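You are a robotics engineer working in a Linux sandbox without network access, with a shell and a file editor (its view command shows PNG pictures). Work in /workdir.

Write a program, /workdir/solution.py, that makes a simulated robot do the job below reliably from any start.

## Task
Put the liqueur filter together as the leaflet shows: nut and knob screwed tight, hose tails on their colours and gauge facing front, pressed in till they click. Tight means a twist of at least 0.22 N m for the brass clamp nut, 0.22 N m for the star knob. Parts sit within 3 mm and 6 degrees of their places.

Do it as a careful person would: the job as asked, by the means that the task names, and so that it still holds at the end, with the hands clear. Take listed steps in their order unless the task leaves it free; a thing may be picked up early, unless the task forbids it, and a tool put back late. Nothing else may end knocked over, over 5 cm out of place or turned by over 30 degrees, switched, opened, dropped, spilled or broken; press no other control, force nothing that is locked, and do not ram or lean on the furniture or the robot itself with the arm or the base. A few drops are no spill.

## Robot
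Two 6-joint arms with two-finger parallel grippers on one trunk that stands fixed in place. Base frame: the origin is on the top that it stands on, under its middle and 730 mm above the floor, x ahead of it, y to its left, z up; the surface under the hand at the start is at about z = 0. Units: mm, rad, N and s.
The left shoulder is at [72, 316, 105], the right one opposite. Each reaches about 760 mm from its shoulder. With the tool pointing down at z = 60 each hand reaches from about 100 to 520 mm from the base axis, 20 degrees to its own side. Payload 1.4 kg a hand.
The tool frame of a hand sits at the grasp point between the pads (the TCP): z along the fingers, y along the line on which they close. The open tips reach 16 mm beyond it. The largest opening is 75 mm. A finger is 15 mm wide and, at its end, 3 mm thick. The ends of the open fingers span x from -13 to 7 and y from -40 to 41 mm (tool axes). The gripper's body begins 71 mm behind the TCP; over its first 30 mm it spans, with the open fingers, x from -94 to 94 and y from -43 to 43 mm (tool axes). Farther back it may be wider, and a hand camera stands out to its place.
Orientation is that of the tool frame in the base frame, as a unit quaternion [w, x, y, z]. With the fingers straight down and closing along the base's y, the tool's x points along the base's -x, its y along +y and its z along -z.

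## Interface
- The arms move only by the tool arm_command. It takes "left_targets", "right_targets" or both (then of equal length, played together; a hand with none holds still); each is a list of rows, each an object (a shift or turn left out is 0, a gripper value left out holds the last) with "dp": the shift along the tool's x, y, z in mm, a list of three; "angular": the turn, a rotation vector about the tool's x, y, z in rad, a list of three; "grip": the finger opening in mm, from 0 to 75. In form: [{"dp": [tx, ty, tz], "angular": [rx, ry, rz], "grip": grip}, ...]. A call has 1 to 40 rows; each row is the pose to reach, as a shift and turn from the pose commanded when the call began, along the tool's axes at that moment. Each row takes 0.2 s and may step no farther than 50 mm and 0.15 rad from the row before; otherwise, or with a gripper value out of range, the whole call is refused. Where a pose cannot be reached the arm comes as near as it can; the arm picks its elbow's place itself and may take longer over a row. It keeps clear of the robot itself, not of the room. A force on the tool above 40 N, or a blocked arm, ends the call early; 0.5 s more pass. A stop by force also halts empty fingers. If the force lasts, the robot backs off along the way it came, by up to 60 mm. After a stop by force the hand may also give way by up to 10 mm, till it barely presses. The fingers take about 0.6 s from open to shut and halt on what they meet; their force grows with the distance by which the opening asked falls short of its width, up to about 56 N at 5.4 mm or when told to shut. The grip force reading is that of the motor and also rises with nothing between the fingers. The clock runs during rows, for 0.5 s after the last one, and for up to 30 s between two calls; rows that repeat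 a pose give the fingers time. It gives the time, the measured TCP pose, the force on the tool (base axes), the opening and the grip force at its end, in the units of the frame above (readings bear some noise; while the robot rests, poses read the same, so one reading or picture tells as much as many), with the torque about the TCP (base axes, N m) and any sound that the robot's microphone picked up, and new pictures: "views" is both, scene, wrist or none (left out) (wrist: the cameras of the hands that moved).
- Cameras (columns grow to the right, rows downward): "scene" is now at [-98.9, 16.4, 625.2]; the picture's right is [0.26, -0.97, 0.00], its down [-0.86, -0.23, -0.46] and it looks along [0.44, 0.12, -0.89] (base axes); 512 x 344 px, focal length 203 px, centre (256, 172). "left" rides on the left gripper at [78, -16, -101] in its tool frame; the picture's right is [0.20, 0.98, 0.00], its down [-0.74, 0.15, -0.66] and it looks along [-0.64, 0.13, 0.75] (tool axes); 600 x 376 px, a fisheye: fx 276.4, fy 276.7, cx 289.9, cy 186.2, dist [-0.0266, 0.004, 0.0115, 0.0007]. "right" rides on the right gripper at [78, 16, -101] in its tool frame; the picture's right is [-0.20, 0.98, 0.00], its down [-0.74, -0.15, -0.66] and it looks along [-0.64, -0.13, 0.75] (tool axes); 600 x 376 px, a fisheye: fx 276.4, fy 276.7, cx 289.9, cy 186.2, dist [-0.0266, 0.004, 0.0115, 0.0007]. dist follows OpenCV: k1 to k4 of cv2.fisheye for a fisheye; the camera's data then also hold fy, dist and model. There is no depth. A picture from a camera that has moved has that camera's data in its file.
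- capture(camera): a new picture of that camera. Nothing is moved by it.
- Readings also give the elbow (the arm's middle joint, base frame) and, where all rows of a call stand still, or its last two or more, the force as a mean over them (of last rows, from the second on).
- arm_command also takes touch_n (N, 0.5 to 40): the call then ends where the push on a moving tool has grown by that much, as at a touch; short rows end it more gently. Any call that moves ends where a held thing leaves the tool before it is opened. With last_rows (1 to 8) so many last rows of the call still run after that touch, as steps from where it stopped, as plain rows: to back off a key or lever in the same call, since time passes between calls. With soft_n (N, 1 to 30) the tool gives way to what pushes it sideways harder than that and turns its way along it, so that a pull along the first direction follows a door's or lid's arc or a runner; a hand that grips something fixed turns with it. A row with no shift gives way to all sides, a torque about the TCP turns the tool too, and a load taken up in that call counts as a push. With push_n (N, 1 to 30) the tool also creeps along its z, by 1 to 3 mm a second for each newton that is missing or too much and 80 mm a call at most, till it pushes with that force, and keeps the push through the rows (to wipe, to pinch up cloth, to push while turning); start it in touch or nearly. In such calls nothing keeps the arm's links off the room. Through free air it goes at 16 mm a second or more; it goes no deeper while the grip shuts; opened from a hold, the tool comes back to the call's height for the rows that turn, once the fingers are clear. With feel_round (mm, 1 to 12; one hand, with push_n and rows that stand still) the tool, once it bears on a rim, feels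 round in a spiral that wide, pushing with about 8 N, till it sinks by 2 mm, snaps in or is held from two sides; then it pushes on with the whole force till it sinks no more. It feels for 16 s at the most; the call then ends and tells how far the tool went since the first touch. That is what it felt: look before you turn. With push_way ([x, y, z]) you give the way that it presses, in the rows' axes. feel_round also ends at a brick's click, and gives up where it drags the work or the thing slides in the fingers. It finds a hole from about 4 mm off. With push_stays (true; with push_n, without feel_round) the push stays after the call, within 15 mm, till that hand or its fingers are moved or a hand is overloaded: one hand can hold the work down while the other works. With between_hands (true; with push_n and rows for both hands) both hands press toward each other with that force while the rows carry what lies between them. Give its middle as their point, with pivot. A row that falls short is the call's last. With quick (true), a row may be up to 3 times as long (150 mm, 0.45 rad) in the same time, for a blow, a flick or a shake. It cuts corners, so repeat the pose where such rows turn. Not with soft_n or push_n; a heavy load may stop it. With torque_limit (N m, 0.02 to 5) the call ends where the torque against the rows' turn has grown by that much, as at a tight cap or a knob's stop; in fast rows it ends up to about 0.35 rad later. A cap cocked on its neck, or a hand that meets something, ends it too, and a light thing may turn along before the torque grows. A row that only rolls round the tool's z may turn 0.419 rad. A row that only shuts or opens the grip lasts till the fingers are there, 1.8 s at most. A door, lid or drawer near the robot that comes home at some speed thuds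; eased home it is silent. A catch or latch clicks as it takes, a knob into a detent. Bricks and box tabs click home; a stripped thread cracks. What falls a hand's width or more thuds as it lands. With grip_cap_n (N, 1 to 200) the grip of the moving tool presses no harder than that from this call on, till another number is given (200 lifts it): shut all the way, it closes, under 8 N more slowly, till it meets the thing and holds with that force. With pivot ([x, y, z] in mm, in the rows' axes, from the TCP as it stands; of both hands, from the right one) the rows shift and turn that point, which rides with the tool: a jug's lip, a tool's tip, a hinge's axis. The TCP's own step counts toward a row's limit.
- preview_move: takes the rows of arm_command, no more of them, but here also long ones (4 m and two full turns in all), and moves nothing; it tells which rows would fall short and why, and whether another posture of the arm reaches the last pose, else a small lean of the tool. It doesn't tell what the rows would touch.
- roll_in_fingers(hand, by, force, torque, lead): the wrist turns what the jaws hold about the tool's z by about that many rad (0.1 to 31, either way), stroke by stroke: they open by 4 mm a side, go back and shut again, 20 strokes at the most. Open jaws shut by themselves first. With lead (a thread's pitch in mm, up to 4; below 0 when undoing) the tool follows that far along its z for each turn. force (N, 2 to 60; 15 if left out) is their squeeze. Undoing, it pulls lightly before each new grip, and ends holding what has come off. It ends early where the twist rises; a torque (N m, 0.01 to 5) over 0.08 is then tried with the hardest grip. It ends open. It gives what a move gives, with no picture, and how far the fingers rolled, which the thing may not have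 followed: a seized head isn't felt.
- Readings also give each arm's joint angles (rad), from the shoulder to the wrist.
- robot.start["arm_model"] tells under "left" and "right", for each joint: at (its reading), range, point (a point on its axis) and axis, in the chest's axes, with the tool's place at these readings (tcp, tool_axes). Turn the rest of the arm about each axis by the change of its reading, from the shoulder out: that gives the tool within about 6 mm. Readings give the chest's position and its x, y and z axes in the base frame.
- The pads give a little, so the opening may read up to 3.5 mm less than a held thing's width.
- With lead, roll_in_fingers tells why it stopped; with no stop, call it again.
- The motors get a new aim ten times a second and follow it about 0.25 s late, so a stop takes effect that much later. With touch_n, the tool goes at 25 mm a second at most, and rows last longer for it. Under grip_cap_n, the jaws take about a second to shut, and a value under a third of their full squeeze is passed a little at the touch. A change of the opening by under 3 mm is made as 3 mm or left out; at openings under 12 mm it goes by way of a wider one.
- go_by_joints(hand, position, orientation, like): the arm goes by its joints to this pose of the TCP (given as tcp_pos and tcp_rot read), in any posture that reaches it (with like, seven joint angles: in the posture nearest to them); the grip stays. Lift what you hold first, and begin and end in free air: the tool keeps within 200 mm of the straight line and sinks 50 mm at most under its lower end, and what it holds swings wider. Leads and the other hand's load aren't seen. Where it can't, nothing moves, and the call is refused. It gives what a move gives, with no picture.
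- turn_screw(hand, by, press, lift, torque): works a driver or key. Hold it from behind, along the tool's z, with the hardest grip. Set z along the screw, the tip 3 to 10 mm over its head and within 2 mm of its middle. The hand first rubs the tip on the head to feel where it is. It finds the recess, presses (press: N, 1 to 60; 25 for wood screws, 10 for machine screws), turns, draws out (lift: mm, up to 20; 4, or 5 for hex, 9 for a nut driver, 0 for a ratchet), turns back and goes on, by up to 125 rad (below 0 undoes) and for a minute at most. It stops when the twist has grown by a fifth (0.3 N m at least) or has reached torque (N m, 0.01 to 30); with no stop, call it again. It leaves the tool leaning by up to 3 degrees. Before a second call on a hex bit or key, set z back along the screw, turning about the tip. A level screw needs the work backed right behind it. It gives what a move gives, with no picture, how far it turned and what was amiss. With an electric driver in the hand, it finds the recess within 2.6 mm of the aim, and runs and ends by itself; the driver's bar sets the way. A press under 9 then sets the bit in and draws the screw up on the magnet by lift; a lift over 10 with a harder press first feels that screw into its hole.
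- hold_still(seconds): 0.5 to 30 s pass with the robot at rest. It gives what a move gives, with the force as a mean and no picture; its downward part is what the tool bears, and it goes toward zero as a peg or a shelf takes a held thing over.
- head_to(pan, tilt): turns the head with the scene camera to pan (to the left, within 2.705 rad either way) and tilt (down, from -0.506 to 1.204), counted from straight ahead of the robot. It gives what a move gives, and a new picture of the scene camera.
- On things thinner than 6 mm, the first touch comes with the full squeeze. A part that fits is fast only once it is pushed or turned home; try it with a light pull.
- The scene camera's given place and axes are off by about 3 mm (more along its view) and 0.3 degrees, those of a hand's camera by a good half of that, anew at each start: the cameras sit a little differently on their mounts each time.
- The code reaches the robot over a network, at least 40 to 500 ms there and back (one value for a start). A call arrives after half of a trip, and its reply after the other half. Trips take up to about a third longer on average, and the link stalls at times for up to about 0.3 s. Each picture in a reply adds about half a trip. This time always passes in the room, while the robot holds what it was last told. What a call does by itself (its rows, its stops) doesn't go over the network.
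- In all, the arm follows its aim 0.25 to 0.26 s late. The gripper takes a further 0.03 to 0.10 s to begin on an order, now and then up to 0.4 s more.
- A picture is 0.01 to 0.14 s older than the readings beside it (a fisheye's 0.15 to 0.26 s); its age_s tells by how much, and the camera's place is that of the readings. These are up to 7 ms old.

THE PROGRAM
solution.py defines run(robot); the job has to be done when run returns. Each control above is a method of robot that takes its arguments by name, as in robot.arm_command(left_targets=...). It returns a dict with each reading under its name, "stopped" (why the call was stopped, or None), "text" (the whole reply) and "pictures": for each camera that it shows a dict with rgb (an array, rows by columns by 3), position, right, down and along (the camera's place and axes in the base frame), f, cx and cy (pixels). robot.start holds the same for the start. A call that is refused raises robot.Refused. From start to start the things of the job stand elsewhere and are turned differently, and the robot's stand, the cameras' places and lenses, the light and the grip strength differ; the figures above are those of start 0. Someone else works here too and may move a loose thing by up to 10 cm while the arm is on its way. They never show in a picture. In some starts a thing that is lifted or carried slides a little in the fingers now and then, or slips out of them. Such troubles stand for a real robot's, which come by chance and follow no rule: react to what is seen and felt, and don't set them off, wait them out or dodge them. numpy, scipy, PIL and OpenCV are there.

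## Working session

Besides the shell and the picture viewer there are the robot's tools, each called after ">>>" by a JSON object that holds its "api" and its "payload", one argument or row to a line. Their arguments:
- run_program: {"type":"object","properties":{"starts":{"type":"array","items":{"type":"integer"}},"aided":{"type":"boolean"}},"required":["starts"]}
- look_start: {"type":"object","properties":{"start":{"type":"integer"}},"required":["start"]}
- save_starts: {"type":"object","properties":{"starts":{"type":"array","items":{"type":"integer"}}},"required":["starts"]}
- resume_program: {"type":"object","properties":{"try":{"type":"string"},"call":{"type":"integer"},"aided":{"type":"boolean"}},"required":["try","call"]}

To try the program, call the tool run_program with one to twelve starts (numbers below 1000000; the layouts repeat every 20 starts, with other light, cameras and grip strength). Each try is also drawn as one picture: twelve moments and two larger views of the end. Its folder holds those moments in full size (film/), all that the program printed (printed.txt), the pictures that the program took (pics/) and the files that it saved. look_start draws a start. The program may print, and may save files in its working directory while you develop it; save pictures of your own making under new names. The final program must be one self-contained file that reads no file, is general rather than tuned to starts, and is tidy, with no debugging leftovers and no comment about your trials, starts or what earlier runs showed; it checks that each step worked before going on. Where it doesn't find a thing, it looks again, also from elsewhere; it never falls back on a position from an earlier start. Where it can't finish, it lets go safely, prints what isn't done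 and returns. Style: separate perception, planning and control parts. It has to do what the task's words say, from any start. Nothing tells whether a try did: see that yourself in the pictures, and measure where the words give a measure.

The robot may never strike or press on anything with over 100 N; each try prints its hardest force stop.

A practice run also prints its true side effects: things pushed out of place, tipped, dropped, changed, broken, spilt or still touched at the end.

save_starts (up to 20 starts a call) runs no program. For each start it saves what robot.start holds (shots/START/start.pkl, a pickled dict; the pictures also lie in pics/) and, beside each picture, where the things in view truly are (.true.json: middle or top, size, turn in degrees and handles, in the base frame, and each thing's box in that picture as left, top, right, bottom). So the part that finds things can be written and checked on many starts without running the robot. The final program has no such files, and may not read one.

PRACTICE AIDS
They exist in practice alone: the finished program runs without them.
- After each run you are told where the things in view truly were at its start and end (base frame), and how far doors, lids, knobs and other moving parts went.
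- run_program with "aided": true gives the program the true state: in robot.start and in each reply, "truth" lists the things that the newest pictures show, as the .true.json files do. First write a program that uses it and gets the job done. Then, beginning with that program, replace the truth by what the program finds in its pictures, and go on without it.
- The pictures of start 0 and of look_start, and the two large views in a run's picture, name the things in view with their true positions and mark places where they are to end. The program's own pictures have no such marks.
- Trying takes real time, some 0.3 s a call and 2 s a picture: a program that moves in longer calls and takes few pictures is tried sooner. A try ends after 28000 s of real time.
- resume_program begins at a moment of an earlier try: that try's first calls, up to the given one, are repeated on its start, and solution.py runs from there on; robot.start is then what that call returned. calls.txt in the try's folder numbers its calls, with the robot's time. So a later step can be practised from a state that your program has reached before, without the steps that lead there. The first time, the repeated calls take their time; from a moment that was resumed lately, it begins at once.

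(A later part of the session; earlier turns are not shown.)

```bash
cd /workdir; ls; ls src; wc -l src/*; cat src/a_geometry.py
```

```text
__pycache__
cal.pkl
dev.py
ds.py
dscal.pkl
fitdims.py
obs.pkl
pics
runs
shots
solution.py
src
start0
t1.py
t10.py
t11.py
t12.py
t13.py
t2.py
t3.py
t4.py
t5.py
t6.py
t7.py
t8.py
t9.py
t_eng.py
truth0.pkl
v
__pycache__
a_geometry.py
b_models.py
c_vision.py
d_planning.py
e_control.py
      0 src/__pycache__
    295 src/a_geometry.py
    106 src/b_models.py
    402 src/c_vision.py
     38 src/d_planning.py
    159 src/e_control.py
   1000 total
from dataclasses import dataclass
from functools import cached_property, lru_cache

import cv2
import numpy as np
from scipy.optimize import least_squares
from scipy.spatial import ConvexHull
from scipy.spatial.transform import Rotation

# ======================================================================================
# Geometry
# ======================================================================================

EX, EY, UP = np.eye(3)
DOWN = np.diag([-1.0, 1, -1])
HANDS = ("left", "right")


def vec(*values):
    return np.array(values, float)


def unit(v):
    return v / (np.linalg.norm(v, axis=-1, keepdims=True) + 1e-12)


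def norm(v):
    return float(np.linalg.norm(v))


def cross(a, b):
    return vec(a[1] * b[2] - a[2] * b[1], a[2] * b[0] - a[0] * b[2], a[0] * b[1] - a[1] * b[0])


def flat(v):
    return vec(v[0], v[1], 0)


def turn(rotvec):
    return cv2.Rodrigues(np.asarray(rotvec, float))[0]


def spin(axis, degrees):
    return turn(np.asarray(axis, float) * np.radians(degrees))


def rotvec(R):
    return Rotation.from_matrix(R).as_rotvec()


def swing(a, b):
    """The smallest rotation that takes direction a to direction b."""
    axis = cross(a, b)
    return turn(unit(axis) * np.arctan2(norm(axis), np.dot(a, b)))


def between(a, b):
    return float(np.degrees(np.arctan2(norm(cross(a, b)), np.dot(a, b))))


def heading(v):
    return float(np.degrees(np.arctan2(v[1], v[0])))


def wrap(degrees):
    return (degrees + 180) % 360 - 180


def circle(radius, z=0.0, count=24):
    a = (np.arange(count) + 0.5) * 2 * np.pi / count
    return np.c_[radius * np.cos(a), radius * np.sin(a), np.full(count, float(z))]


def corners(xs, ys, zs):
    return np.array([(x, y, z) for x in xs for y in ys for z in zs], float)


class Pose:
    """A rigid transform: a position in mm and a rotation matrix."""

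    def __init__(self, p=(0, 0, 0), R=None):
        self.p = np.array(p, float)
        self.R = np.eye(3) if R is None else np.array(R, float)

    def __call__(self, points):
        return np.asarray(points, float) @ self.R.T + self.p

    def __matmul__(self, other):
        return Pose(self(other.p), self.R @ other.R)

    @property
    def inv(self):
        return Pose(-self.p @ self.R, self.R.T)

    @property
    def axis(self):
        return self.R[:, 2]

    @property
    def yaw(self):
        return heading(self.R[:, 0])

    @property
    def tilt(self):
        return between(self.axis, UP)

    def shifted(self, shift):
        return Pose(self.p + shift, self.R)

    def turned(self, R, about=None):
        about = self.p if about is None else about
        return Pose(about + R @ (self.p - about), R @ self.R)

    def stepped(self, step):
        return Pose(self.p + step[:3], turn(step[3:]) @ self.R)

    def minus(self, other):
        """The step (shift, rotation vector) that leads from the other pose to this one."""
        return np.r_[self.p - other.p, rotvec(self.R @ other.R.T)]

    def toward(self, other, share):
        return self.stepped(other.minus(self) * share)


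class Solid:
    """The convex hull of some points, with an optional convex bore taken out of it."""

    def __init__(self, points, bore=None, colour=None):
        self.points, self.colour = np.asarray(points, float), colour
        self.faces = self._faces(self.points)
        self.bore = None if bore is None else self._faces(bore)

    @staticmethod
    def _faces(points):
        return np.unique(ConvexHull(points).equations.round(5), axis=0)

    @staticmethod
    def _clip(faces, eye, rays, grow):
        gap = faces[:, :3] @ eye + faces[:, 3] - grow
        rate = rays @ faces[:, :3].T
        t = -gap / np.where(np.abs(rate) < 1e-9, 1e-9, rate)
        return np.where(rate <= -1e-9, t, 0).max(1), np.where(rate > -1e-9, t, 1e6).min(1)

    def entry(self, eye, rays, grow=0.0):
        """How far unit rays from the eye travel before they meet the solid."""
        near, far = self._clip(self.faces, eye, rays, grow)
        if self.bore is not None:
            hole_near, hole_far = self._clip(self.bore, eye, rays, -grow)
            near = np.where((hole_near <= near) & (near <= hole_far), hole_far, near)
        return np.where(near < far, near, np.inf)

    def distance(self, points):
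        """A lower bound of each point's distance from the hull; negative inside."""
        return (points @ self.faces[:, :3].T + self.faces[:, 3]).max(1)


class Shape:
    """A thing's solids and the edges that a camera can see on it."""

    def __init__(self, step=2.5):
        self.step = step
        self.solids, self.cones = [], []
        self.points, self.tangents = np.zeros((0, 3)), np.zeros((0, 3))

    def add(self, points, tangents):
        self.points = np.vstack([self.points, points])
        self.tangents = np.vstack([self.tangents, np.broadcast_to(tangents, points.shape)])
        return self

    def ring(self, radius, z, at=Pose(), step=None):
        points = circle(radius, z, max(12, int(2 * np.pi * radius / (step or self.step))))
        return self.add(at(points), unit(np.cross(UP, points)) @ at.R.T)

    def line(self, a, b, step=None):
        a, b = vec(*a), vec(*b)
        count = max(2, int(norm(b - a) / (step or self.step)))
        return self.add(a + np.outer((np.arange(count) + 0.5) / count, b - a), unit(b - a))

    def tube(self, radius, low, high, bore=0.0, top_radius=None, at=Pose(), rings=True, colour=None):
        top_radius = radius if top_radius is None else top_radius
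        hull = np.vstack([circle(radius, low, 28), circle(top_radius, high, 28)])
        hole = at(np.vstack([circle(bore, low - 1, 20), circle(bore, high + 1, 20)])) if bore else None
        self.solids.append(Solid(at(hull), hole, colour))
        self.cones.append((at, radius, low, top_radius, high))
        if rings:
            self.ring(radius, low, at).ring(top_radius, high, at)
            if bore:
                self.ring(bore, low, at).ring(bore, high, at)
        return self

    def prism(self, outline, low, high, step=None, colour=None):
        lower = np.c_[outline, np.full(len(outline), low)]
        upper = np.c_[outline, np.full(len(outline), high)]
        self.solids.append(Solid(np.vstack([lower, upper]), None, colour))
        for i in range(len(outline)):
            self.line(lower[i - 1], lower[i], step).line(upper[i - 1], upper[i], step)
            self.line(lower[i], upper[i], step)
        return self

    def block(self, half_x, half_y, low, high, step=None):
        return self.prism(vec(half_x, half_y) * [[1, 1], [-1, 1], [-1, -1], [1, -1]], low, high, step)

    def edges(self, eye):
        """Edge points and their tangents, with the outlines of round parts as seen from the eye."""
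        points, tangents = [self.points], [self.tangents]
        for at, r0, z0, r1, z1 in self.cones:
            e = at.inv(eye)
            reach = (r0 + (r1 - r0) * (e[2] - z0) / (z1 - z0)) / max(norm(e[:2]), 1e-6)
            if abs(reach) < 0.95 and z1 - z0 > 3:
                count = max(2, int((z1 - z0) / min(self.step, 2.0)))
                for side in (1, -1):
                    out = turn(UP * (np.arctan2(e[1], e[0]) + side * np.arccos(reach)))[:, 0]
                    a, b = at(out * r0 + UP * z0), at(out * r1 + UP * z1)
                    points.append(a + np.outer((np.arange(count) + 0.5) / count, b - a))
                    tangents.append(np.tile(unit(b - a), (count, 1)))
        return np.vstack(points), np.vstack(tangents)

    @cached_property
    def hull(self):
        return np.vstack([s.points for s in self.solids])

    @cached_property
    def ball(self):
        middle = (self.hull.min(0) + self.hull.max(0)) / 2
        return middle, np.linalg.norm(self.hull - middle, axis=1).max()

    def entry(self, eye, rays, grow=0.0):
        return np.min([s.entry(eye, rays, grow) for s in self.solids], axis=0)

    def distance(self, points):
        return np.min([s.distance(points) for s in self.solids], axis=0)


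def angle_about(axis, a, b):
    a, b = a - axis * (a @ axis), b - axis * (b @ axis)
    return np.arctan2(axis @ cross(a, b), a @ b)


class Chain:
    """One arm's kinematics: a turning base, three parallel joints and a two-joint wrist."""

    def __init__(self, model, chest):
        used = [i for i, axis in enumerate(model["axis"]) if any(axis)]
        self.home = np.array(model["at"])[used]
        self.low, self.high = np.array(model["range"])[used].T
        self.points = np.array(model["point"])[used] + chest
        self.axes = unit(np.array(model["axis"])[used])
        self.tool = Pose(np.array(model["tcp"]) + chest,
                         Rotation.from_matrix(np.array(model["tool_axes"]).T).as_matrix())
        p, a = self.points, self.axes
        self.wrist = p[5] + a[5] * ((p[4] - p[5]) @ a[5])
        self.foot = flat(p[0])

    def frames(self, q):
        """The tool's pose, and a point on and the direction of every joint's axis."""
        link, points, axes = Pose(), [], []
        for point, axis, angle in zip(self.points, self.axes, q - self.home):
            points.append(link(point))
            axes.append(link.R @ axis)
            link = link @ Pose().turned(turn(axis * angle), point)
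        return link @ self.tool, np.array(points), np.array(axes)

    def pose(self, q):
        return self.frames(q)[0]

    def jacobian(self, q, point=None):
        tool, points, axes = self.frames(q)
        return np.vstack([np.cross(axes, (tool.p if point is None else point) - points).T, axes.T])

    def solve(self, pose):
        """The joint angles for a pose, whatever their limits; None if it is too far away."""
        p, a = self.points, self.axes
        motion = pose @ self.tool.inv
        swivel = angle_about(a[0], cross(a[1], UP), motion(self.wrist) - p[0])
        motion = motion.turned(turn(-a[0] * swivel), p[0])
        last = motion.R @ a[5]
        fifth = unit(cross(a[3], last)) * np.sign(cross(a[3], a[5]) @ a[4])
        bend = angle_about(a[3], a[4], fifth)
        bent = turn(a[3] * bend)
        span = motion(self.wrist) - bent @ (self.wrist - p[3]) - p[1]
        upper, fore = p[2] - p[1], p[3] - p[2]
        cosine = (span @ span - upper @ upper - fore @ fore) / (2 * norm(upper) * norm(fore))
        if abs(cosine) > 0.999:
            return None
        elbow = np.arccos(cosine) - angle_about(a[2], upper, fore)
        shoulder = angle_about(a[1], upper + turn(a[2] * elbow) @ fore, span)
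        lean = angle_about(fifth, bent @ a[5], last)
        roll = angle_about(last, fifth, motion.R @ a[4])
        q = self.home + [swivel, shoulder, elbow, bend - shoulder - elbow, lean, roll]
        middle = (self.low + self.high) / 2
        return middle + (q - middle + np.pi) % (2 * np.pi) - np.pi

    def room(self, q):
        """The least angle that is left to any joint's end."""
        return float(np.min(np.minimum(q - self.low, self.high - q)))wc: src/__pycache__: Is a directory
```

```bash
cd /workdir; cat src/b_models.py src/d_planning.py src/e_control.py
```

```text
from a_geometry import *
# ======================================================================================
# Models of the hand and the parts
# ======================================================================================


@lru_cache(maxsize=None)
def hand_shape(hand, width):
    """The gripper at an opening in whole mm, with the outline that its own camera sees."""
    shape = Shape(2.0)
    tip = [(7, 0, 16), (7, 2.7, 16), (-4, 0, 15), (-4, 2.7, 15)]
    kink = [(7, 0, -12), (7, 7.5, -12), (-28, 0, -12), (-28, 5, -12)]
    root = [(7, 23, -50), (7, 23, -68), (7, 3, -68), (-84, 3, -62), (-84, 23, -68), (-84, 3, -68)]
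    outline = [(7.3, 18.5, -38.5), (7.2, 7.6, -12.1), (7.1, 2.7, 15.9), (6.6, 0.2, 15.4),
               (-4.3, 0, 14.8), (-23.1, 0.5, -6), (-42.2, 1.9, -27.5)]
    for side in (1, -1):
        for points in (tip + kink, kink + root):
            shape.solids.append(Solid((np.array(points) + EY * width / 2) * [1, side, 1]))
        line = (np.array(outline) + EY * width / 2) * [1, side, 1]
        for a, b in zip(line, line[1:]):
            shape.line(a, b)
    shape.solids.append(Solid(corners((8, -92), (-48, 48), (-63, -200))))
    return shape


DECK, BOSS_TOP, SLEEVE_TOP, THREAD_TOP, ROD_TOP = 41.2, 53.3, 98.6, 111.7, 161.0
PORTS = {"blue tail": vec(-80, -24, DECK), "yellow tail": vec(80, -24, DECK), "gauge": vec(-80, 28, DECK)}


def base_shape():
    shape = Shape().block(114.6, 64.9, 4, 14.2, 6).block(104.9, 49.8, 14.2, DECK, 4)
    for port in PORTS.values():
        shape.ring(15.15, 0.6, Pose(port)).ring(5.6, 0.6, Pose(port))
    shape.tube(32.4, DECK, BOSS_TOP - 2.2).ring(30.2, BOSS_TOP)
    shape.tube(32.4, BOSS_TOP - 2.2, BOSS_TOP, top_radius=30.2, rings=False)
    return shape.tube(7.9, BOSS_TOP, SLEEVE_TOP).tube(6.1, SLEEVE_TOP, THREAD_TOP).tube(3.9, THREAD_TOP, ROD_TOP)


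def knob_shape():
    angles = np.arange(48) * np.pi / 24
    star = np.c_[np.cos(angles), np.sin(angles), 0 * angles] * (18.85 + 1.27 * np.cos(6 * angles))[:, None]
    along = unit(np.roll(star, -1, 0) - np.roll(star, 1, 0))
    shape = Shape(2.0).add(star + UP * 12.5, along).add(star + UP * 23.5, along)
    shape.solids.append(Solid(np.vstack([0.96 * star[::4] + UP * z for z in (12.5, 24)]), None, "dark"))
    return shape.tube(11, 0, 12.5, colour="dark")


def tail_shape(colour):
    return Shape(1.5).tube(5.1, -12, 0).tube(12, 0, 16, colour=colour).tube(5.4, 16, 36)


def gauge_shape():
    dial = Pose((0, 0, 36.8), spin(EX, 90))
    shape = Shape(1.8).tube(5.1, -12, 0).prism(circle(9.3, 0, 6)[:, :2], 0, 15.5, colour="gold")
    shape.tube(22.35, -9, 9, at=dial, colour="dark").ring(20.1, 9.1, dial)
    shape.solids.append(Solid(dial(np.vstack([circle(20.1, 8), circle(20.1, 9.1)])), None, "light"))
    return shape


def bowl_shape():
    shape = Shape(4.0).tube(41, 0, 4.2).tube(37, 4.2, 85, rings=False).ring(37, 85, step=3)
    shape.tube(13.3, 85, 105, 5.8, rings=False).ring(13.3, 85, step=2)
    return shape.ring(13.3, 105, step=1.2).ring(5.8, 105, step=1.5)


def lying(height, rolls=(0,), count=16):
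    return [Pose(UP * height, spin(UP, yaw) @ spin(EY, 90) @ spin(UP, roll))
            for yaw in np.arange(count) * 360 / count for roll in rolls]


def upright(height=0.0, yaws=(0,)):
    return [Pose(UP * height, spin(UP, yaw)) for yaw in yaws]


@dataclass(eq=False)
class Kind:
    """A sort of part: its shape, the coloured spot by which it is found, and how it may rest."""

    name: str
    shape: Shape
    colours: tuple
    radii: tuple
    middle: float
    rests: list
    count: int = 1
    round: bool = True
    support: float = 0.6


BOARD_TOP, RAIL_TOP, RACK_TOP = 8.0, 16.0, 20.5
TAIL_RESTS = upright(RACK_TOP) + lying(16)
GAUGE_RESTS = upright(RACK_TOP, range(0, 360, 30)) + lying(14, (90, 270)) + lying(20, (45, 135, 225, 315))
GAUGE_RESTS += lying(23, (0, 180))
BOWL_RESTS = upright(6) + [Pose(UP * 6, spin(UP, yaw) @ spin(EY, 10)) for yaw in range(0, 360, 60)]

BASE = base_shape()
SEAL = Kind("seal", Shape().tube(41.5, 0, 5, 33.8, colour="red"), ("red",), (32, 43), 3, upright(RAIL_TOP))
DISC = Kind("drain disc", Shape().tube(28.8, 0, 9.8, 8.8, colour="teal"), ("teal",), (9, 29), 5, upright(5), 4)
PAD = Kind("filter pad", Shape().tube(29, 0, 4, 9, colour="white"), ("white",), (10, 28), 2, upright(RAIL_TOP), 3)
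NUT = Kind("clamp nut", Shape(2.0).tube(18.45, 0, 14, 6.6, colour="gold"), ("gold",), (0, 18), 7, upright(6))
KNOB = Kind("star knob", knob_shape(), ("dark",), (0, 19), 18, upright(6, (0, 15, 30, 45)), round=False)
BOWL = Kind("bowl", bowl_shape(), (), (), 105, BOWL_RESTS, support=0.45)
BLUE = Kind("blue tail", tail_shape("blue"), ("blue",), (0, 12), 8, TAIL_RESTS)
YELLOW = Kind("yellow tail", tail_shape("yellow"), ("yellow",), (0, 12), 8, TAIL_RESTS)
GAUGE = Kind("gauge", gauge_shape(), ("dark", "white"), (0, 17), 36.8, GAUGE_RESTS, round=False)
KINDS = (SEAL, DISC, PAD, NUT, KNOB, BOWL, BLUE, YELLOW, GAUGE)
from c_vision import *
# ======================================================================================
# Planning
# ======================================================================================


class Trouble(Exception):
    """A step did not work out as planned."""


def hand_turn(azimuth, pitch):
    """The tool's axes with level jaws and the fingers leaning toward the azimuth by the pitch."""
    return spin(UP, azimuth) @ spin(EY, -pitch) @ DOWN


def straight(arm, start, goal, spare=0.0):
    """Joint waypoints for a straight move, or None if a part of it is out of reach."""
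    step = goal.minus(start)
    count = int(max(norm(step[:3]) / 12, norm(step[3:]) / 0.06)) + 1
    path = [arm.chain.solve(start.stepped(step * (i + 1) / count)) for i in range(count)]
    return None if any(q is None or arm.room(q) < spare - 0.02 for q in path) else path


def raised(arm, q, height):
    """The posture lifted to a height; the fingers lean outward where the wrist can bend no further."""
    pose = arm.chain.pose(q)
    if pose.p[2] >= height:
        return q
    for inward in range(0, 200, 20):
        place = pose.p + UP * (height - pose.p[2]) - unit(flat(pose.p) - arm.chain.foot) * inward
        lifted = arm.chain.solve(Pose(place, pose.R))
        if lifted is not None:
            return np.clip(lifted, arm.chain.low + arm.offset + 0.03, arm.chain.high + arm.offset - 0.03)
    return q


def radial_pose(arm, azimuth, reach, height, pitch):
    return Pose(arm.chain.foot + spin(UP, azimuth) @ vec(reach, 0, height), hand_turn(azimuth, pitch))
from d_planning import *
# ======================================================================================
# Control
# ======================================================================================


class Link:
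    """The robot's calls and its newest readings."""

    def __init__(self, robot):
        self.robot = robot
        self.readings = dict(robot.start)

    def call(self, name, **arguments):
        reply = getattr(self.robot, name)(**arguments)
        self.readings.update(reply)
        return reply


class Arm:
    """Moves one hand. Joint angles and poses are the true ones, as far as they are known."""

    FRICTION = vec(3.4, 8.5, 9.0, 6.5, 5.0, 5.0) * 1e-3
    BACKLASH = vec(3.0, 0.5, 0.5, 0.5, 2.2, 1.0) * 1e-3

    def __init__(self, link, hand):
        self.link, self.hand = link, hand
        start = link.readings
        self.model = self.chain = Chain(start["arm_model"][hand], vec(*start["chest position"]))
        self.offset, self.way, self.sag = np.zeros((3, 6))
        self.aim = self.read_pose
        self.given_mount = self.mount = self.aim.inv @ camera_pose(start["pictures"][hand])
        self.load = None

    def correct(self, offset, shift):
        start = self.link.robot.start
        self.chain = Chain(start["arm_model"][self.hand], vec(*start["chest position"]) + shift)
        self.offset = offset

    def reading(self, name):
        return self.link.readings[f"{self.hand}_{name}"]

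    @property
    def read_pose(self):
        w, x, y, z = self.reading("tcp_rot")
        return Pose(self.reading("tcp_pos"), Rotation.from_quat([x, y, z, w]).as_matrix())

    @property
    def width(self):
        return float(self.reading("grip_width"))

    @property
    def q(self):
        return self.true_joints(self.read_pose)

    @property
    def pose(self):
        return self.chain.pose(self.q)

    def true_joints(self, read_pose):
        q = self.model.solve(read_pose)
        if q is None:
            q = np.delete(self.reading("joint angles"), 2)
        return q + self.offset - self.BACKLASH * self.way

    def room(self, q):
        return self.chain.room(q - self.offset)

    def joints(self, pose, spare=0.03):
        """The joint angles for a pose, or None if it is out of reach."""
        q = self.chain.solve(pose)
        return q if q is not None and self.room(q) >= spare else None

    def call(self, name, **arguments):
        """One of the robot's own routines, after which the commanded pose is set anew."""
        reply = self.link.call(name, hand=self.hand, **arguments)
        self.resync()
        return reply

    def resync(self):
        self.aim = self.read_pose
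        try:
            self.link.call("go_by_joints", hand=self.hand, position=list(self.reading("tcp_pos")),
                           orientation=list(self.reading("tcp_rot")),
                           like=list(self.reading("joint angles")))
        except self.link.robot.Refused:
            pass

    def send(self, aims, grip=None, **options):
        """Sends commanded poses as rows. The reply tells under "short" if the arm fell short."""
        chain = [self.aim]
        for aim in aims:
            last, step = chain[-1], aim.minus(chain[-1])
            count = int(max(norm(step[:3]) / 48, norm(step[3:]) / 0.145)) + 1
            chain += [last.toward(aim, (i + 1) / count) for i in range(count)]
        for first in range(1, len(chain), 40):
            batch, rows = chain[first:first + 40], []
            for aim in batch:
                step = self.aim.inv @ aim
                rows.append({"dp": step.p.tolist(), "angular": rotvec(step.R).tolist()})
            if grip is not None:
                rows[0]["grip"] = float(np.clip(grip, 0, 75))
            final = first + 40 >= len(chain)
            extra = {k: v for k, v in options.items() if final or k != "views"}
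            reply = self.link.call("arm_command", **{self.hand + "_targets": rows}, **extra)
            self.aim = batch[-1]
            reply["short"] = bool(reply["stopped"]) or any("out of reach" in key for key in reply)
            if reply["short"] or {"push_n", "soft_n"} & set(options):
                self.resync()
                break
        return reply

    def follow(self, path, pace=35.0, rest=0, **options):
        """Follows joint waypoints at a pace in mm per row, leading each joint by its friction."""
        path = np.array([self.q, *path])
        poses = [self.chain.pose(q) for q in path]
        steps = np.array([b.minus(a) for a, b in zip(poses, poses[1:])])
        lengths = np.maximum(np.linalg.norm(steps[:, :3], axis=1), np.linalg.norm(steps[:, 3:], axis=1) * 280)
        along = np.r_[0, np.cumsum(lengths + 1e-6)]
        rows = int(along[-1] / pace) + 1
        shares = np.arange(1, rows + 1) / rows
        if rows > 1:
            shares = np.r_[0.35, np.arange(rows - 1) + 1.0, rows - 0.35, rows] / rows
        aims, last = [], path[0]
        for share in shares:
            q = vec(*[np.interp(share * along[-1], along, angles) for angles in path.T])
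            self.way = np.where(np.abs(q - last) > 6e-4, np.sign(q - last), self.way)
            wanted = q - self.offset + (self.FRICTION + self.BACKLASH) * self.way + self.sag
            aims.append(self.model.pose(np.clip(wanted, self.chain.low + 0.004, self.chain.high - 0.004)))
            last = q
        return self.send(aims + aims[-1:] * rest, **options)

    def line(self, goal, pace=15.0, **options):
        """Moves the tool straight to a pose."""
        path = straight(self, self.pose, goal)
        if path is None:
            raise Trouble("a straight move is out of reach")
        return self.follow(path, pace, **options)

    def settle(self, goal, tolerance=0.7, point=(0, 0, 0), tries=3, **options):
        """Moves straight to a pose in free air and works off what friction and load leave."""
        self.line(goal, **options)
        for _ in range(tries - 1):
            if norm(self.pose(point) - goal(point)) <= tolerance:
                break
            lag = self.model.solve(self.aim) - self.model.solve(self.read_pose) - self.FRICTION * self.way
            self.sag = np.clip(lag, -0.02, 0.02)
            self.line(goal)

    def stay(self, rows=1, **options):
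        return self.send([self.aim] * rows, **options)

    def view(self, reply=None):
        """The hand camera's picture from a reply, or a new one, with the camera at its true place."""
        reply = reply or self.link.call("capture", camera=self.hand)
        picture = reply["pictures"][self.hand]
        q = self.true_joints(camera_pose(picture) @ self.given_mount.inv)
        tool = self.chain.pose(q)
        return View(picture, tool @ self.mount, [(hand_shape(self.hand, round(self.width)), tool)], tool, q)
```

```bash
cd /workdir; cat src/c_vision.py
```

```text
from b_models import *
# ======================================================================================
# Perception
# ======================================================================================


CELL, SPOT_HEIGHT = 4, 20
TABLE_X, TABLE_Y = (-100, 540), (-760, 680)


@lru_cache(maxsize=None)
def table_grid(z, cell):
    x, y = np.mgrid[TABLE_X[0]:TABLE_X[1]:cell, TABLE_Y[0]:TABLE_Y[1]:cell]
    return np.stack([x, y, np.full(x.shape, z)], -1).astype(float)


def camera_pose(picture):
    axes = np.c_[picture["right"], picture["down"], picture["along"]]
    return Pose(picture["position"], Rotation.from_matrix(axes).as_matrix())


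def spread(across, height, tilt, yaw):
    """How far a pose may be off, in mm and degrees."""
    return np.r_[across, across, height, np.radians([tilt, tilt, yaw])]


@dataclass
class Sighting:
    """A fitted pose, the share of its edges that were met, the share in sight, and its covariance."""

    pose: Pose
    support: float = 0.0
    share: float = 0.0
    covariance: np.ndarray = None
    score: float = 0.0


class View:
    """A picture, the place of its camera and the known things that may hide others in it."""

    FISHEYE_RADIUS = 292

    def __init__(self, picture, pose, blockers=(), tool=None, q=None):
        self.picture, self.rgb, self.pose = picture, picture["rgb"], pose
        self.blockers, self.tool, self.q = list(blockers), tool, q
        self.focal = vec(picture["f"], picture.get("fy", picture["f"]))
        self.centre = vec(picture["cx"], picture["cy"])
        self.lens = picture.get("dist")

    def _stretch(self, angle):
        return np.polyval([*self.lens[::-1], 1], angle ** 2)

    def project(self, points):
        c = (points - self.pose.p) @ self.pose.R
        if self.lens is None:
            return c[..., :2] / np.maximum(c[..., 2:], 1e-3) * self.focal + self.centre
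        radius = np.hypot(c[..., 0], c[..., 1]) + 1e-9
        angle = np.minimum(np.arctan2(radius, c[..., 2]), 1.6)
        return c[..., :2] * (angle * self._stretch(angle) / radius)[..., None] * self.focal + self.centre

    def rays(self, pixels):
        xy = (pixels - self.centre) / self.focal
        depth = np.ones(xy.shape[:-1])
        if self.lens is not None:
            angle = radius = np.linalg.norm(xy, axis=-1) + 1e-9
            for _ in range(5):
                angle = radius / self._stretch(angle)
            depth = radius / np.tan(angle)
        return unit(np.concatenate([xy, depth[..., None]], axis=-1)) @ self.pose.R.T

    def framed(self, pixels):
        inside = (pixels > 3).all(-1) & (pixels < vec(*self.rgb.shape[1::-1]) - 4).all(-1)
        if self.lens is not None:
            inside &= np.linalg.norm(pixels - self.centre, axis=-1) < self.FISHEYE_RADIUS
        return inside

    def free_range(self, rays, grow=1.5):
        """How far rays go before they meet one of the blockers."""
        ranges = np.full(len(rays), 1e5)
        for shape, at in self.blockers:
            middle, radius = at(shape.ball[0]) - self.pose.p, shape.ball[1] + grow
            near = middle @ middle - np.maximum(rays @ middle, 0) ** 2 < radius ** 2
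            if near.any():
                ranges[near] = np.minimum(ranges[near], shape.entry(at.inv(self.pose.p), rays[near] @ at.R, grow))
        return ranges

    def shows(self, points):
        shown = self.framed(self.project(points))
        rays = points[shown] - self.pose.p
        shown[shown] = self.free_range(unit(rays)) > np.linalg.norm(rays, axis=1)
        return shown

    def at_height(self, ray, z):
        return self.pose.p + ray * (z - self.pose.p[2]) / min(ray[2], -1e-3)

    @cached_property
    def colours(self):
        """For each named colour how much every pixel has it, with the grey table as the white point."""
        rgb = cv2.GaussianBlur(self.rgb, (0, 0), 0.6).astype(np.float32)
        points = table_grid(0, 16).reshape(-1, 3)
        points = points[(points[:, 0] > 60) & (points[:, 0] < 450) & (np.abs(points[:, 1]) < 480)]
        columns, rows = self.project(points[self.shows(points)]).round().astype(int).T
        samples = rgb[rows, columns] if len(rows) > 120 else rgb[8:150:6, 80:-80:6].reshape(-1, 3)
        greys = samples[(samples.min(1) > 0.75 * samples.max(1)) & (samples.max(1) > 70)]
        grey = np.median(greys, axis=0) if len(greys) > 20 else np.full(3, 160, np.float32)
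        grey = np.clip(grey, 0.94 * grey.mean(), 1.06 * grey.mean())
        hue, strength, value = cv2.split(cv2.cvtColor(rgb / grey, cv2.COLOR_RGB2HSV))

        def over(x, level, width):
            return np.clip((x - level) / width + 0.5, 0, 1)

        def hued(middle, half, least):
            near = 1 - over(np.abs(wrap(hue - middle)), half, 5)
            return near * over(strength, least, 0.12) * over(value, 0.15, 0.1)

        pale = 1 - over(strength, 0.22, 0.1)
        white = min(1.13, 235 / float(grey.max()))
        return {"red": hued(3, 17, 0.48), "teal": hued(178, 24, 0.28), "blue": hued(222, 16, 0.42),
                "gold": hued(40, 13, 0.58), "yellow": hued(53, 10, 0.5),
                "wood": hued(33, 9, 0.24) * (1 - over(strength, 0.6, 0.1)),
                "white": pale * over(value, white, 0.16), "light": pale * over(value, 0.62, 0.15),
                "dark": (1 - over(strength, 0.38, 0.1)) * (1 - over(value, 0.6, 0.16))}

    def from_above(self, image, z, cell):
        """An image laid out on the table's grid as if all of it were at height z."""
        pixels = self.project(table_grid(z, cell)).astype(np.float32)
        return cv2.remap(image, pixels[..., 0], pixels[..., 1], cv2.INTER_LINEAR)

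    @cached_property
    def sees_table(self):
        points = table_grid(SPOT_HEIGHT, CELL)
        shown = np.linalg.norm(points - self.pose.p, axis=-1) < (1100 if self.lens is None else 520)
        shown[shown] = self.shows(points[shown])
        return shown.astype(np.float32)

    def agreement(self, kind, pose):
        """How well the picture has a part's colours inside its outline, and lacks them around it."""
        pixels = self.project(pose(kind.shape.hull))
        low, high = pixels.min(0) - 5, pixels.max(0) + 5
        pixels = low + np.mgrid[0:1:22j, 0:1:22j].reshape(2, -1).T * (high - low)
        pixels = pixels[self.framed(pixels)].round()
        if len(pixels) < 20:
            return 0.0
        rays, (columns, rows) = self.rays(pixels), pixels.astype(int).T
        solids = kind.shape.solids
        ranges = np.array([s.entry(pose.inv(self.pose.p), rays @ pose.R) for s in solids])
        met, first = np.isfinite(ranges.min(0)), ranges.argmin(0)
        clear = self.free_range(rays) > np.where(met, ranges.min(0), norm(pose.p - self.pose.p))
        scores, weights = [], []
        for i, solid in enumerate(solids):
            own = met & clear & (first == i)
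            if solid.colour and own.any():
                scores.append(self.colours[solid.colour][rows[own], columns[own]].mean())
                weights.append(min(own.sum(), 25))
        around = ~met & clear
        if not scores:
            return 0.0
        spill = self.colours[kind.colours[0]][rows[around], columns[around]].mean() if around.any() else 0
        return float(np.average(scores, weights=weights) - 0.5 * spill)

    @cached_property
    def gradients(self):
        smooth = cv2.GaussianBlur(self.rgb.astype(np.float32), (0, 0), 0.7)
        return cv2.Sobel(smooth, -1, 1, 0, scale=1 / 8), cv2.Sobel(smooth, -1, 0, 1, scale=1 / 8)

    def visible_edges(self, shape, pose):
        """The shape's edge points that are in sight, their tangents, and what share of it they are."""
        eye = pose.inv(self.pose.p)
        points, tangents = shape.edges(eye)
        if shape.solids:
            facing = shape.entry(eye, unit(points - eye), -0.25) > np.linalg.norm(points - eye, axis=1) - 1.2
            points, tangents = points[facing], tangents[facing]
        shown = self.shows(pose(points))
        return points[shown], tangents[shown], shown.sum() / max(len(shown), 1)

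    def outline(self, pose, points, tangents):
        pixels = self.project(pose(points))
        along = unit(self.project(pose(points + 0.3 * tangents)) - pixels)
        return pixels, np.c_[-along[:, 1], along[:, 0]]

    def contrast(self, pixels, normals):
        """The strength of edges across the given normals, for a row of pixels per normal."""
        pixels = pixels.astype(np.float32)
        gx, gy = (cv2.remap(g, pixels[..., 0], pixels[..., 1], cv2.INTER_LINEAR) for g in self.gradients)
        nx, ny = normals.astype(np.float32).T[:, :, None, None]
        across, along = gx * nx + gy * ny, gy * nx - gx * ny
        return np.maximum(np.linalg.norm(across, axis=-1) - 0.7 * np.linalg.norm(along, axis=-1), 0)

    def slide(self, shape, pose, reach, step=2, most=160):
        """Moves a pose across the picture to where its edges fit best. Gives the score and the pose."""
        points, tangents, _ = self.visible_edges(shape, pose)
        if len(points) < 8:
            return 0.0, pose
        some = slice(None, None, len(points) // most + 1)
        pixels, normals = self.outline(pose, points[some], tangents[some])
        shifts = np.mgrid[-reach:reach + 1:step, -reach:reach + 1:step].reshape(2, -1).T
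        strength = self.contrast(pixels[:, None] + shifts, normals)
        scores = (strength / (strength + 6)).mean(0)
        middle = pixels.mean(0)
        start, end = self.rays(middle), self.rays(middle + shifts[scores.argmax()])
        distance = norm(pose(points).mean(0) - self.pose.p)
        if reach > 12:
            return scores.max(), pose.turned(swing(start, end), self.pose.p)
        return scores.max(), pose.shifted((end - start) * distance)

    def match(self, pose, points, tangents, span):
        """For each edge point the likeliest edge in the picture within a span, with a weight."""
        pixels, normals = self.outline(pose, points, tangents)
        offsets = np.arange(-span - 0.5, span + 0.6, 0.5)
        strength = self.contrast(pixels[:, None] + offsets[:, None] * normals[:, None], normals)
        strength = cv2.GaussianBlur(strength, (3, 1), 0)
        inner = strength[:, 1:-1]
        peaks = (inner >= strength[:, :-2]) & (inner > strength[:, 2:])
        scores = peaks * inner / (inner + 10) * np.exp(-0.5 * (offsets[1:-1] / (0.6 * span)) ** 2)
        best, rows = scores.argmax(1) + 1, np.arange(len(points))
        a, b, c = (strength[rows, best + i] for i in (-1, 0, 1))
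        offset = offsets[best] + 0.25 * np.clip((a - c) / np.minimum(a - 2 * b + c, -1e-6), -1, 1)
        return pixels + offset[:, None] * normals, normals, (scores.max(1) > 0) * b * b / (b * b + 12)

    def fit(self, shape, pose, sigma, spans=(5, 4, 3, 2, 2), prior=None):
        """Fits a pose to the picture's edges, searching fewer pixels around them in each round."""
        prior, nudges = prior or pose, vec(0.1, 0.1, 0.1, 1e-3, 1e-3, 1e-3)
        for span in spans:
            points, tangents, share = self.visible_edges(shape, pose)
            if len(points) < 8:
                return Sighting(pose)
            targets, normals, weights = self.match(pose, points, tangents, span)

            def misses(trial):
                return ((self.project(trial(points)) - targets) * normals).sum(1)

            errors = misses(pose)
            slopes = np.stack([misses(pose.stepped(n)) - errors for n in np.diag(nudges)], 1) / nudges
            step, off = np.zeros(6), pose.minus(prior)
            for _ in range(5):
                trust = 2 * weights / (1 + ((errors + slopes @ step) / (0.25 * span)) ** 2)
                covariance = np.linalg.inv(slopes.T @ (slopes * trust[:, None]) + np.diag(sigma ** -2))
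                step = -covariance @ (slopes.T @ (trust * errors) + off / sigma ** 2)
            pose = pose.stepped(step)
        return Sighting(pose, float((weights * (np.abs(misses(pose)) < 1)).mean()), share, covariance)

    def seek(self, shape, pose, sigma, reach=30, rolls=(0,)):
        """Fits a pose that may be far off because the camera's place is uncertain."""
        sight = unit(pose.p - self.pose.p)
        trials = [self.slide(shape, pose.turned(spin(sight, roll), self.pose.p), reach) for roll in rolls]
        return self.fit(shape, max(trials, key=lambda trial: trial[0])[1], sigma, (7, 6, 5, 4, 3, 2, 2))


def offsets_around(radius, cell):
    half = int(radius / cell) + 1
    x, y = np.mgrid[-half:half + 1, -half:half + 1] * float(cell)
    return np.hypot(x, y), np.arctan2(y, x)


def peaks(scores, points, apart, least, near, reach, most):
    """The grid points of the highest local maxima, optionally only those near a place."""
    tops = (scores >= cv2.dilate(scores, np.ones((apart, apart), np.uint8))) & (scores > least)
    if near is not None:
        tops &= np.linalg.norm((points - near)[..., :2], axis=-1) < reach
    return points[tops][np.argsort(-scores[tops])[:most]]


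def colour_spots(view, colour, radii, near=None, reach=0, most=6):
    """Sight rays to the spots that have a colour between two radii and lack it around them."""
    seen = view.sees_table
    image = view.from_above(view.colours[colour], SPOT_HEIGHT, CELL) * seen
    distance, _ = offsets_around(radii[1] + 20, CELL)

    def mean(inner, outer):
        kernel = ((distance >= inner) & (distance <= outer)).astype(np.float32)
        kernel /= kernel.sum()
        return cv2.filter2D(image, -1, kernel) / np.maximum(cv2.filter2D(seen, -1, kernel), 0.6)

    scores = cv2.GaussianBlur(mean(*radii) - 0.8 * mean(radii[1] + 8, radii[1] + 20), (0, 0), 0.7)
    points = peaks(scores, table_grid(SPOT_HEIGHT, CELL), 7, 0.22, near, reach, most)
    return unit(points - view.pose.p)


def neck_spots(view, near=None, reach=0, most=6):
    """Sight rays to where the circles of the clear bowl's neck and shoulder may be."""
    scores = 0
    for z, radii, weight in ((110, (5.8, 13.3), 1.0), (90, (37,), 0.7)):
        image = view.from_above(view.rgb.astype(np.float32), z, 2)
        gx, gy = cv2.Sobel(image, -1, 0, 1, scale=1 / 8), cv2.Sobel(image, -1, 1, 0, scale=1 / 8)
        energy = (gx * gx + gy * gy).sum(-1) + 30
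        doubled = ((gx * gx - gy * gy).sum(-1) / energy, 2 * (gx * gy).sum(-1) / energy)
        for radius in radii:
            distance, angle = offsets_around(radius + 3, 2)
            ring = np.exp(-0.5 * ((distance - radius) / 1.2) ** 2)
            for field, wave in zip(doubled, (np.cos, np.sin)):
                scores = scores + weight * cv2.filter2D(field, -1, ring * wave(2 * angle) / ring.sum())
    points = table_grid(110, 2)
    scores *= view.framed(view.project(points)) & (np.linalg.norm(points - view.pose.p, axis=-1) < 420)
    points = peaks(scores, points, 11, 0.6, near, reach, 3 * most)
    return unit(points[view.shows(points)][:most] - view.pose.p)


def judge(view, kind, sighting):
    """Scores a sighting; zero if the edges or the colours do not bear it out."""
    colour = view.agreement(kind, sighting.pose) if kind.colours else 0.8
    good = sighting.support >= kind.support and colour >= 0.55 and sighting.share >= 0.4
    sighting.score = good * (sighting.support + colour) / 2 * (0.8 + 0.2 * sighting.share)
    return sighting


def refit(view, kind, pose, sigma, reach=6):
    """Fits a part that should be close to a given pose."""
    _, start = view.slide(kind.shape, pose, reach, 1 if reach < 8 else 2)
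    return judge(view, kind, view.fit(kind.shape, start, sigma, (4, 3, 3, 2, 2), pose))


def find_parts(view, kind, near=None, reach=130):
    """All parts of a kind that a picture shows, the surest first."""
    most = kind.count + 3
    if near is not None and kind.colours:
        near = view.at_height(unit(near - view.pose.p), SPOT_HEIGHT)
    rays = [ray for colour in kind.colours for ray in colour_spots(view, colour, kind.radii, near, reach, most)]
    found = []
    for ray in rays if kind.colours else neck_spots(view, near, reach):
        guesses = []
        for rest in kind.rests:
            middle = rest(UP * kind.middle)
            guesses.append(rest.shifted(view.at_height(ray, middle[2]) - middle))
        if kind.colours:
            matches = np.array([view.agreement(kind, guess) for guess in guesses])
            guesses = [guesses[i] for i in np.argsort(-matches)[:18] if matches[i] > 0.3]
        scale = view.focal[0] / norm(view.at_height(ray, SPOT_HEIGHT) - view.pose.p)
        slid = sorted((view.slide(kind.shape, guess, int(2 + 3 * scale), 1 + int(scale)) for guess in guesses),
                      key=lambda trial: -trial[0])
        sigma = spread(8, 4, 6 if len(kind.rests) < 5 else 12, 12)
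        spans = (5, 4, 3, 3, 2, 2) if scale > 1 else (3, 2, 2, 2)
        fits = [judge(view, kind, view.fit(kind.shape, pose, sigma, spans)) for _, pose in slid[:4]]
        found += sorted(fits, key=lambda fit: -fit.score)[:1]
    return [fit for fit in sorted(found, key=lambda fit: -fit.score) if fit.score > 0]


def find_base(view):
    """The level base that best fits a picture, looked for around its blue and yellow ports."""
    trials = []
    for name, colour in (("blue tail", "blue"), ("yellow tail", "yellow")):
        for ray in colour_spots(view, colour, (5, 16), most=10):
            for yaw in range(0, 360, 6):
                R = spin(UP, yaw)
                pose = Pose(view.at_height(ray, DECK) - R @ PORTS[name], R)
                rim = pose(np.vstack([circle(1, 14, 4) * [155, 81, 1], [(110, 0, 14), (-110, 0, 14)]]))
                pixels = view.project(np.vstack([rim, pose([PORTS["blue tail"] + EX * 10, PORTS["yellow tail"] + EX * 10])]))
                if view.framed(pixels).all():
                    columns, rows = pixels.round().astype(int).T
                    marks = [view.colours[c][r, k] for c, r, k in zip(["dark"] * 6 + ["blue", "yellow"], rows, columns)]
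                    trials.append((np.mean(marks[:6]) + 0.5 * sum(marks[6:]), pose))
    trials.sort(key=lambda trial: -trial[0])
    slid = sorted((view.slide(BASE, pose, 3, 1) for _, pose in trials[:40]), key=lambda trial: -trial[0])
    fits = [view.fit(BASE, Pose(flat(pose.p), pose.R), spread(10, 0.2, 0.1, 8), (4, 3, 2, 2)) for _, pose in slid[:6]]
    best = max(fits, key=lambda fit: fit.support, default=None)
    return best if best and best.support > 0.55 else None


def camera_mount(hand, given, views):
    """The camera's true place on the gripper, from the outline of the open fingers."""
    fingers = Shape()
    fingers.points, fingers.tangents = hand_shape(hand, 75).points, hand_shape(hand, 75).tangents
    steps = []
    for view in views:
        bare = View(view.picture, given)
        _, start = bare.slide(fingers, Pose(), 8, 1)
        steps.append(bare.fit(fingers, start, spread(5, 5, 0.15, 0.15), prior=Pose()).pose.minus(Pose()))
    return Pose().stepped(np.median(steps, axis=0)).inv @ given


def arm_errors(arms, sightings, base):
    """Each arm's joint offsets and shift with which all sightings (arm, view, sighting) agree.

    The wrist joints may be off by several degrees, but in front of the shoulder the tool's
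    position reads nearly right, which ties the shift to the offsets.
    """
    weights = []
    for _, view, seen in sightings:
        lever = np.eye(6)
        lever[:3, 3:] = np.cross(np.eye(3), seen.pose.p - view.tool.p).T
        covariance = 6 * seen.covariance + lever @ np.diag(spread(0.9, 1.1, 0.22, 0.22) ** 2) @ lever.T
        weights.append(np.linalg.inv(np.linalg.cholesky(covariance)))
    homes = [Pose(arm.model.foot + vec(336, 0, 122), DOWN) for arm in arms]
    postures = [arm.model.solve(home) for arm, home in zip(arms, homes)]
    sigma = np.r_[4, 4, 0.35, np.tile([0.005, 0.006, 0.007, 0.05, 0.05, 0.05, 2, 2, 2], len(arms))]

    def unpack(x):
        errors = []
        for arm, home, q, own in zip(arms, homes, postures, x[3:].reshape(-1, 9)):
            errors.append((own[:6], own[6:] + home.p - arm.model.pose(q + own[:6] * [0, 0, 0, 1, 1, 1]).p))
        return errors, Pose(base.p + vec(x[0], x[1], 0), spin(UP, x[2]) @ base.R)

    def misfit(x):
        errors, standing = unpack(x)
        rows = [x / sigma]
        for (arm, view, seen), weight in zip(sightings, weights):
            offset, shift = errors[arms.index(arm)]
            tool = arm.model.pose(view.q - arm.offset + offset).shifted(shift)
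            miss = weight @ (tool @ view.tool.inv @ seen.pose).minus(standing)
            rows.append(miss / (1 + miss @ miss / 16) ** 0.35)
        return np.concatenate(rows)

    return unpack(least_squares(misfit, np.zeros(len(sigma)), x_scale=sigma).x)
```

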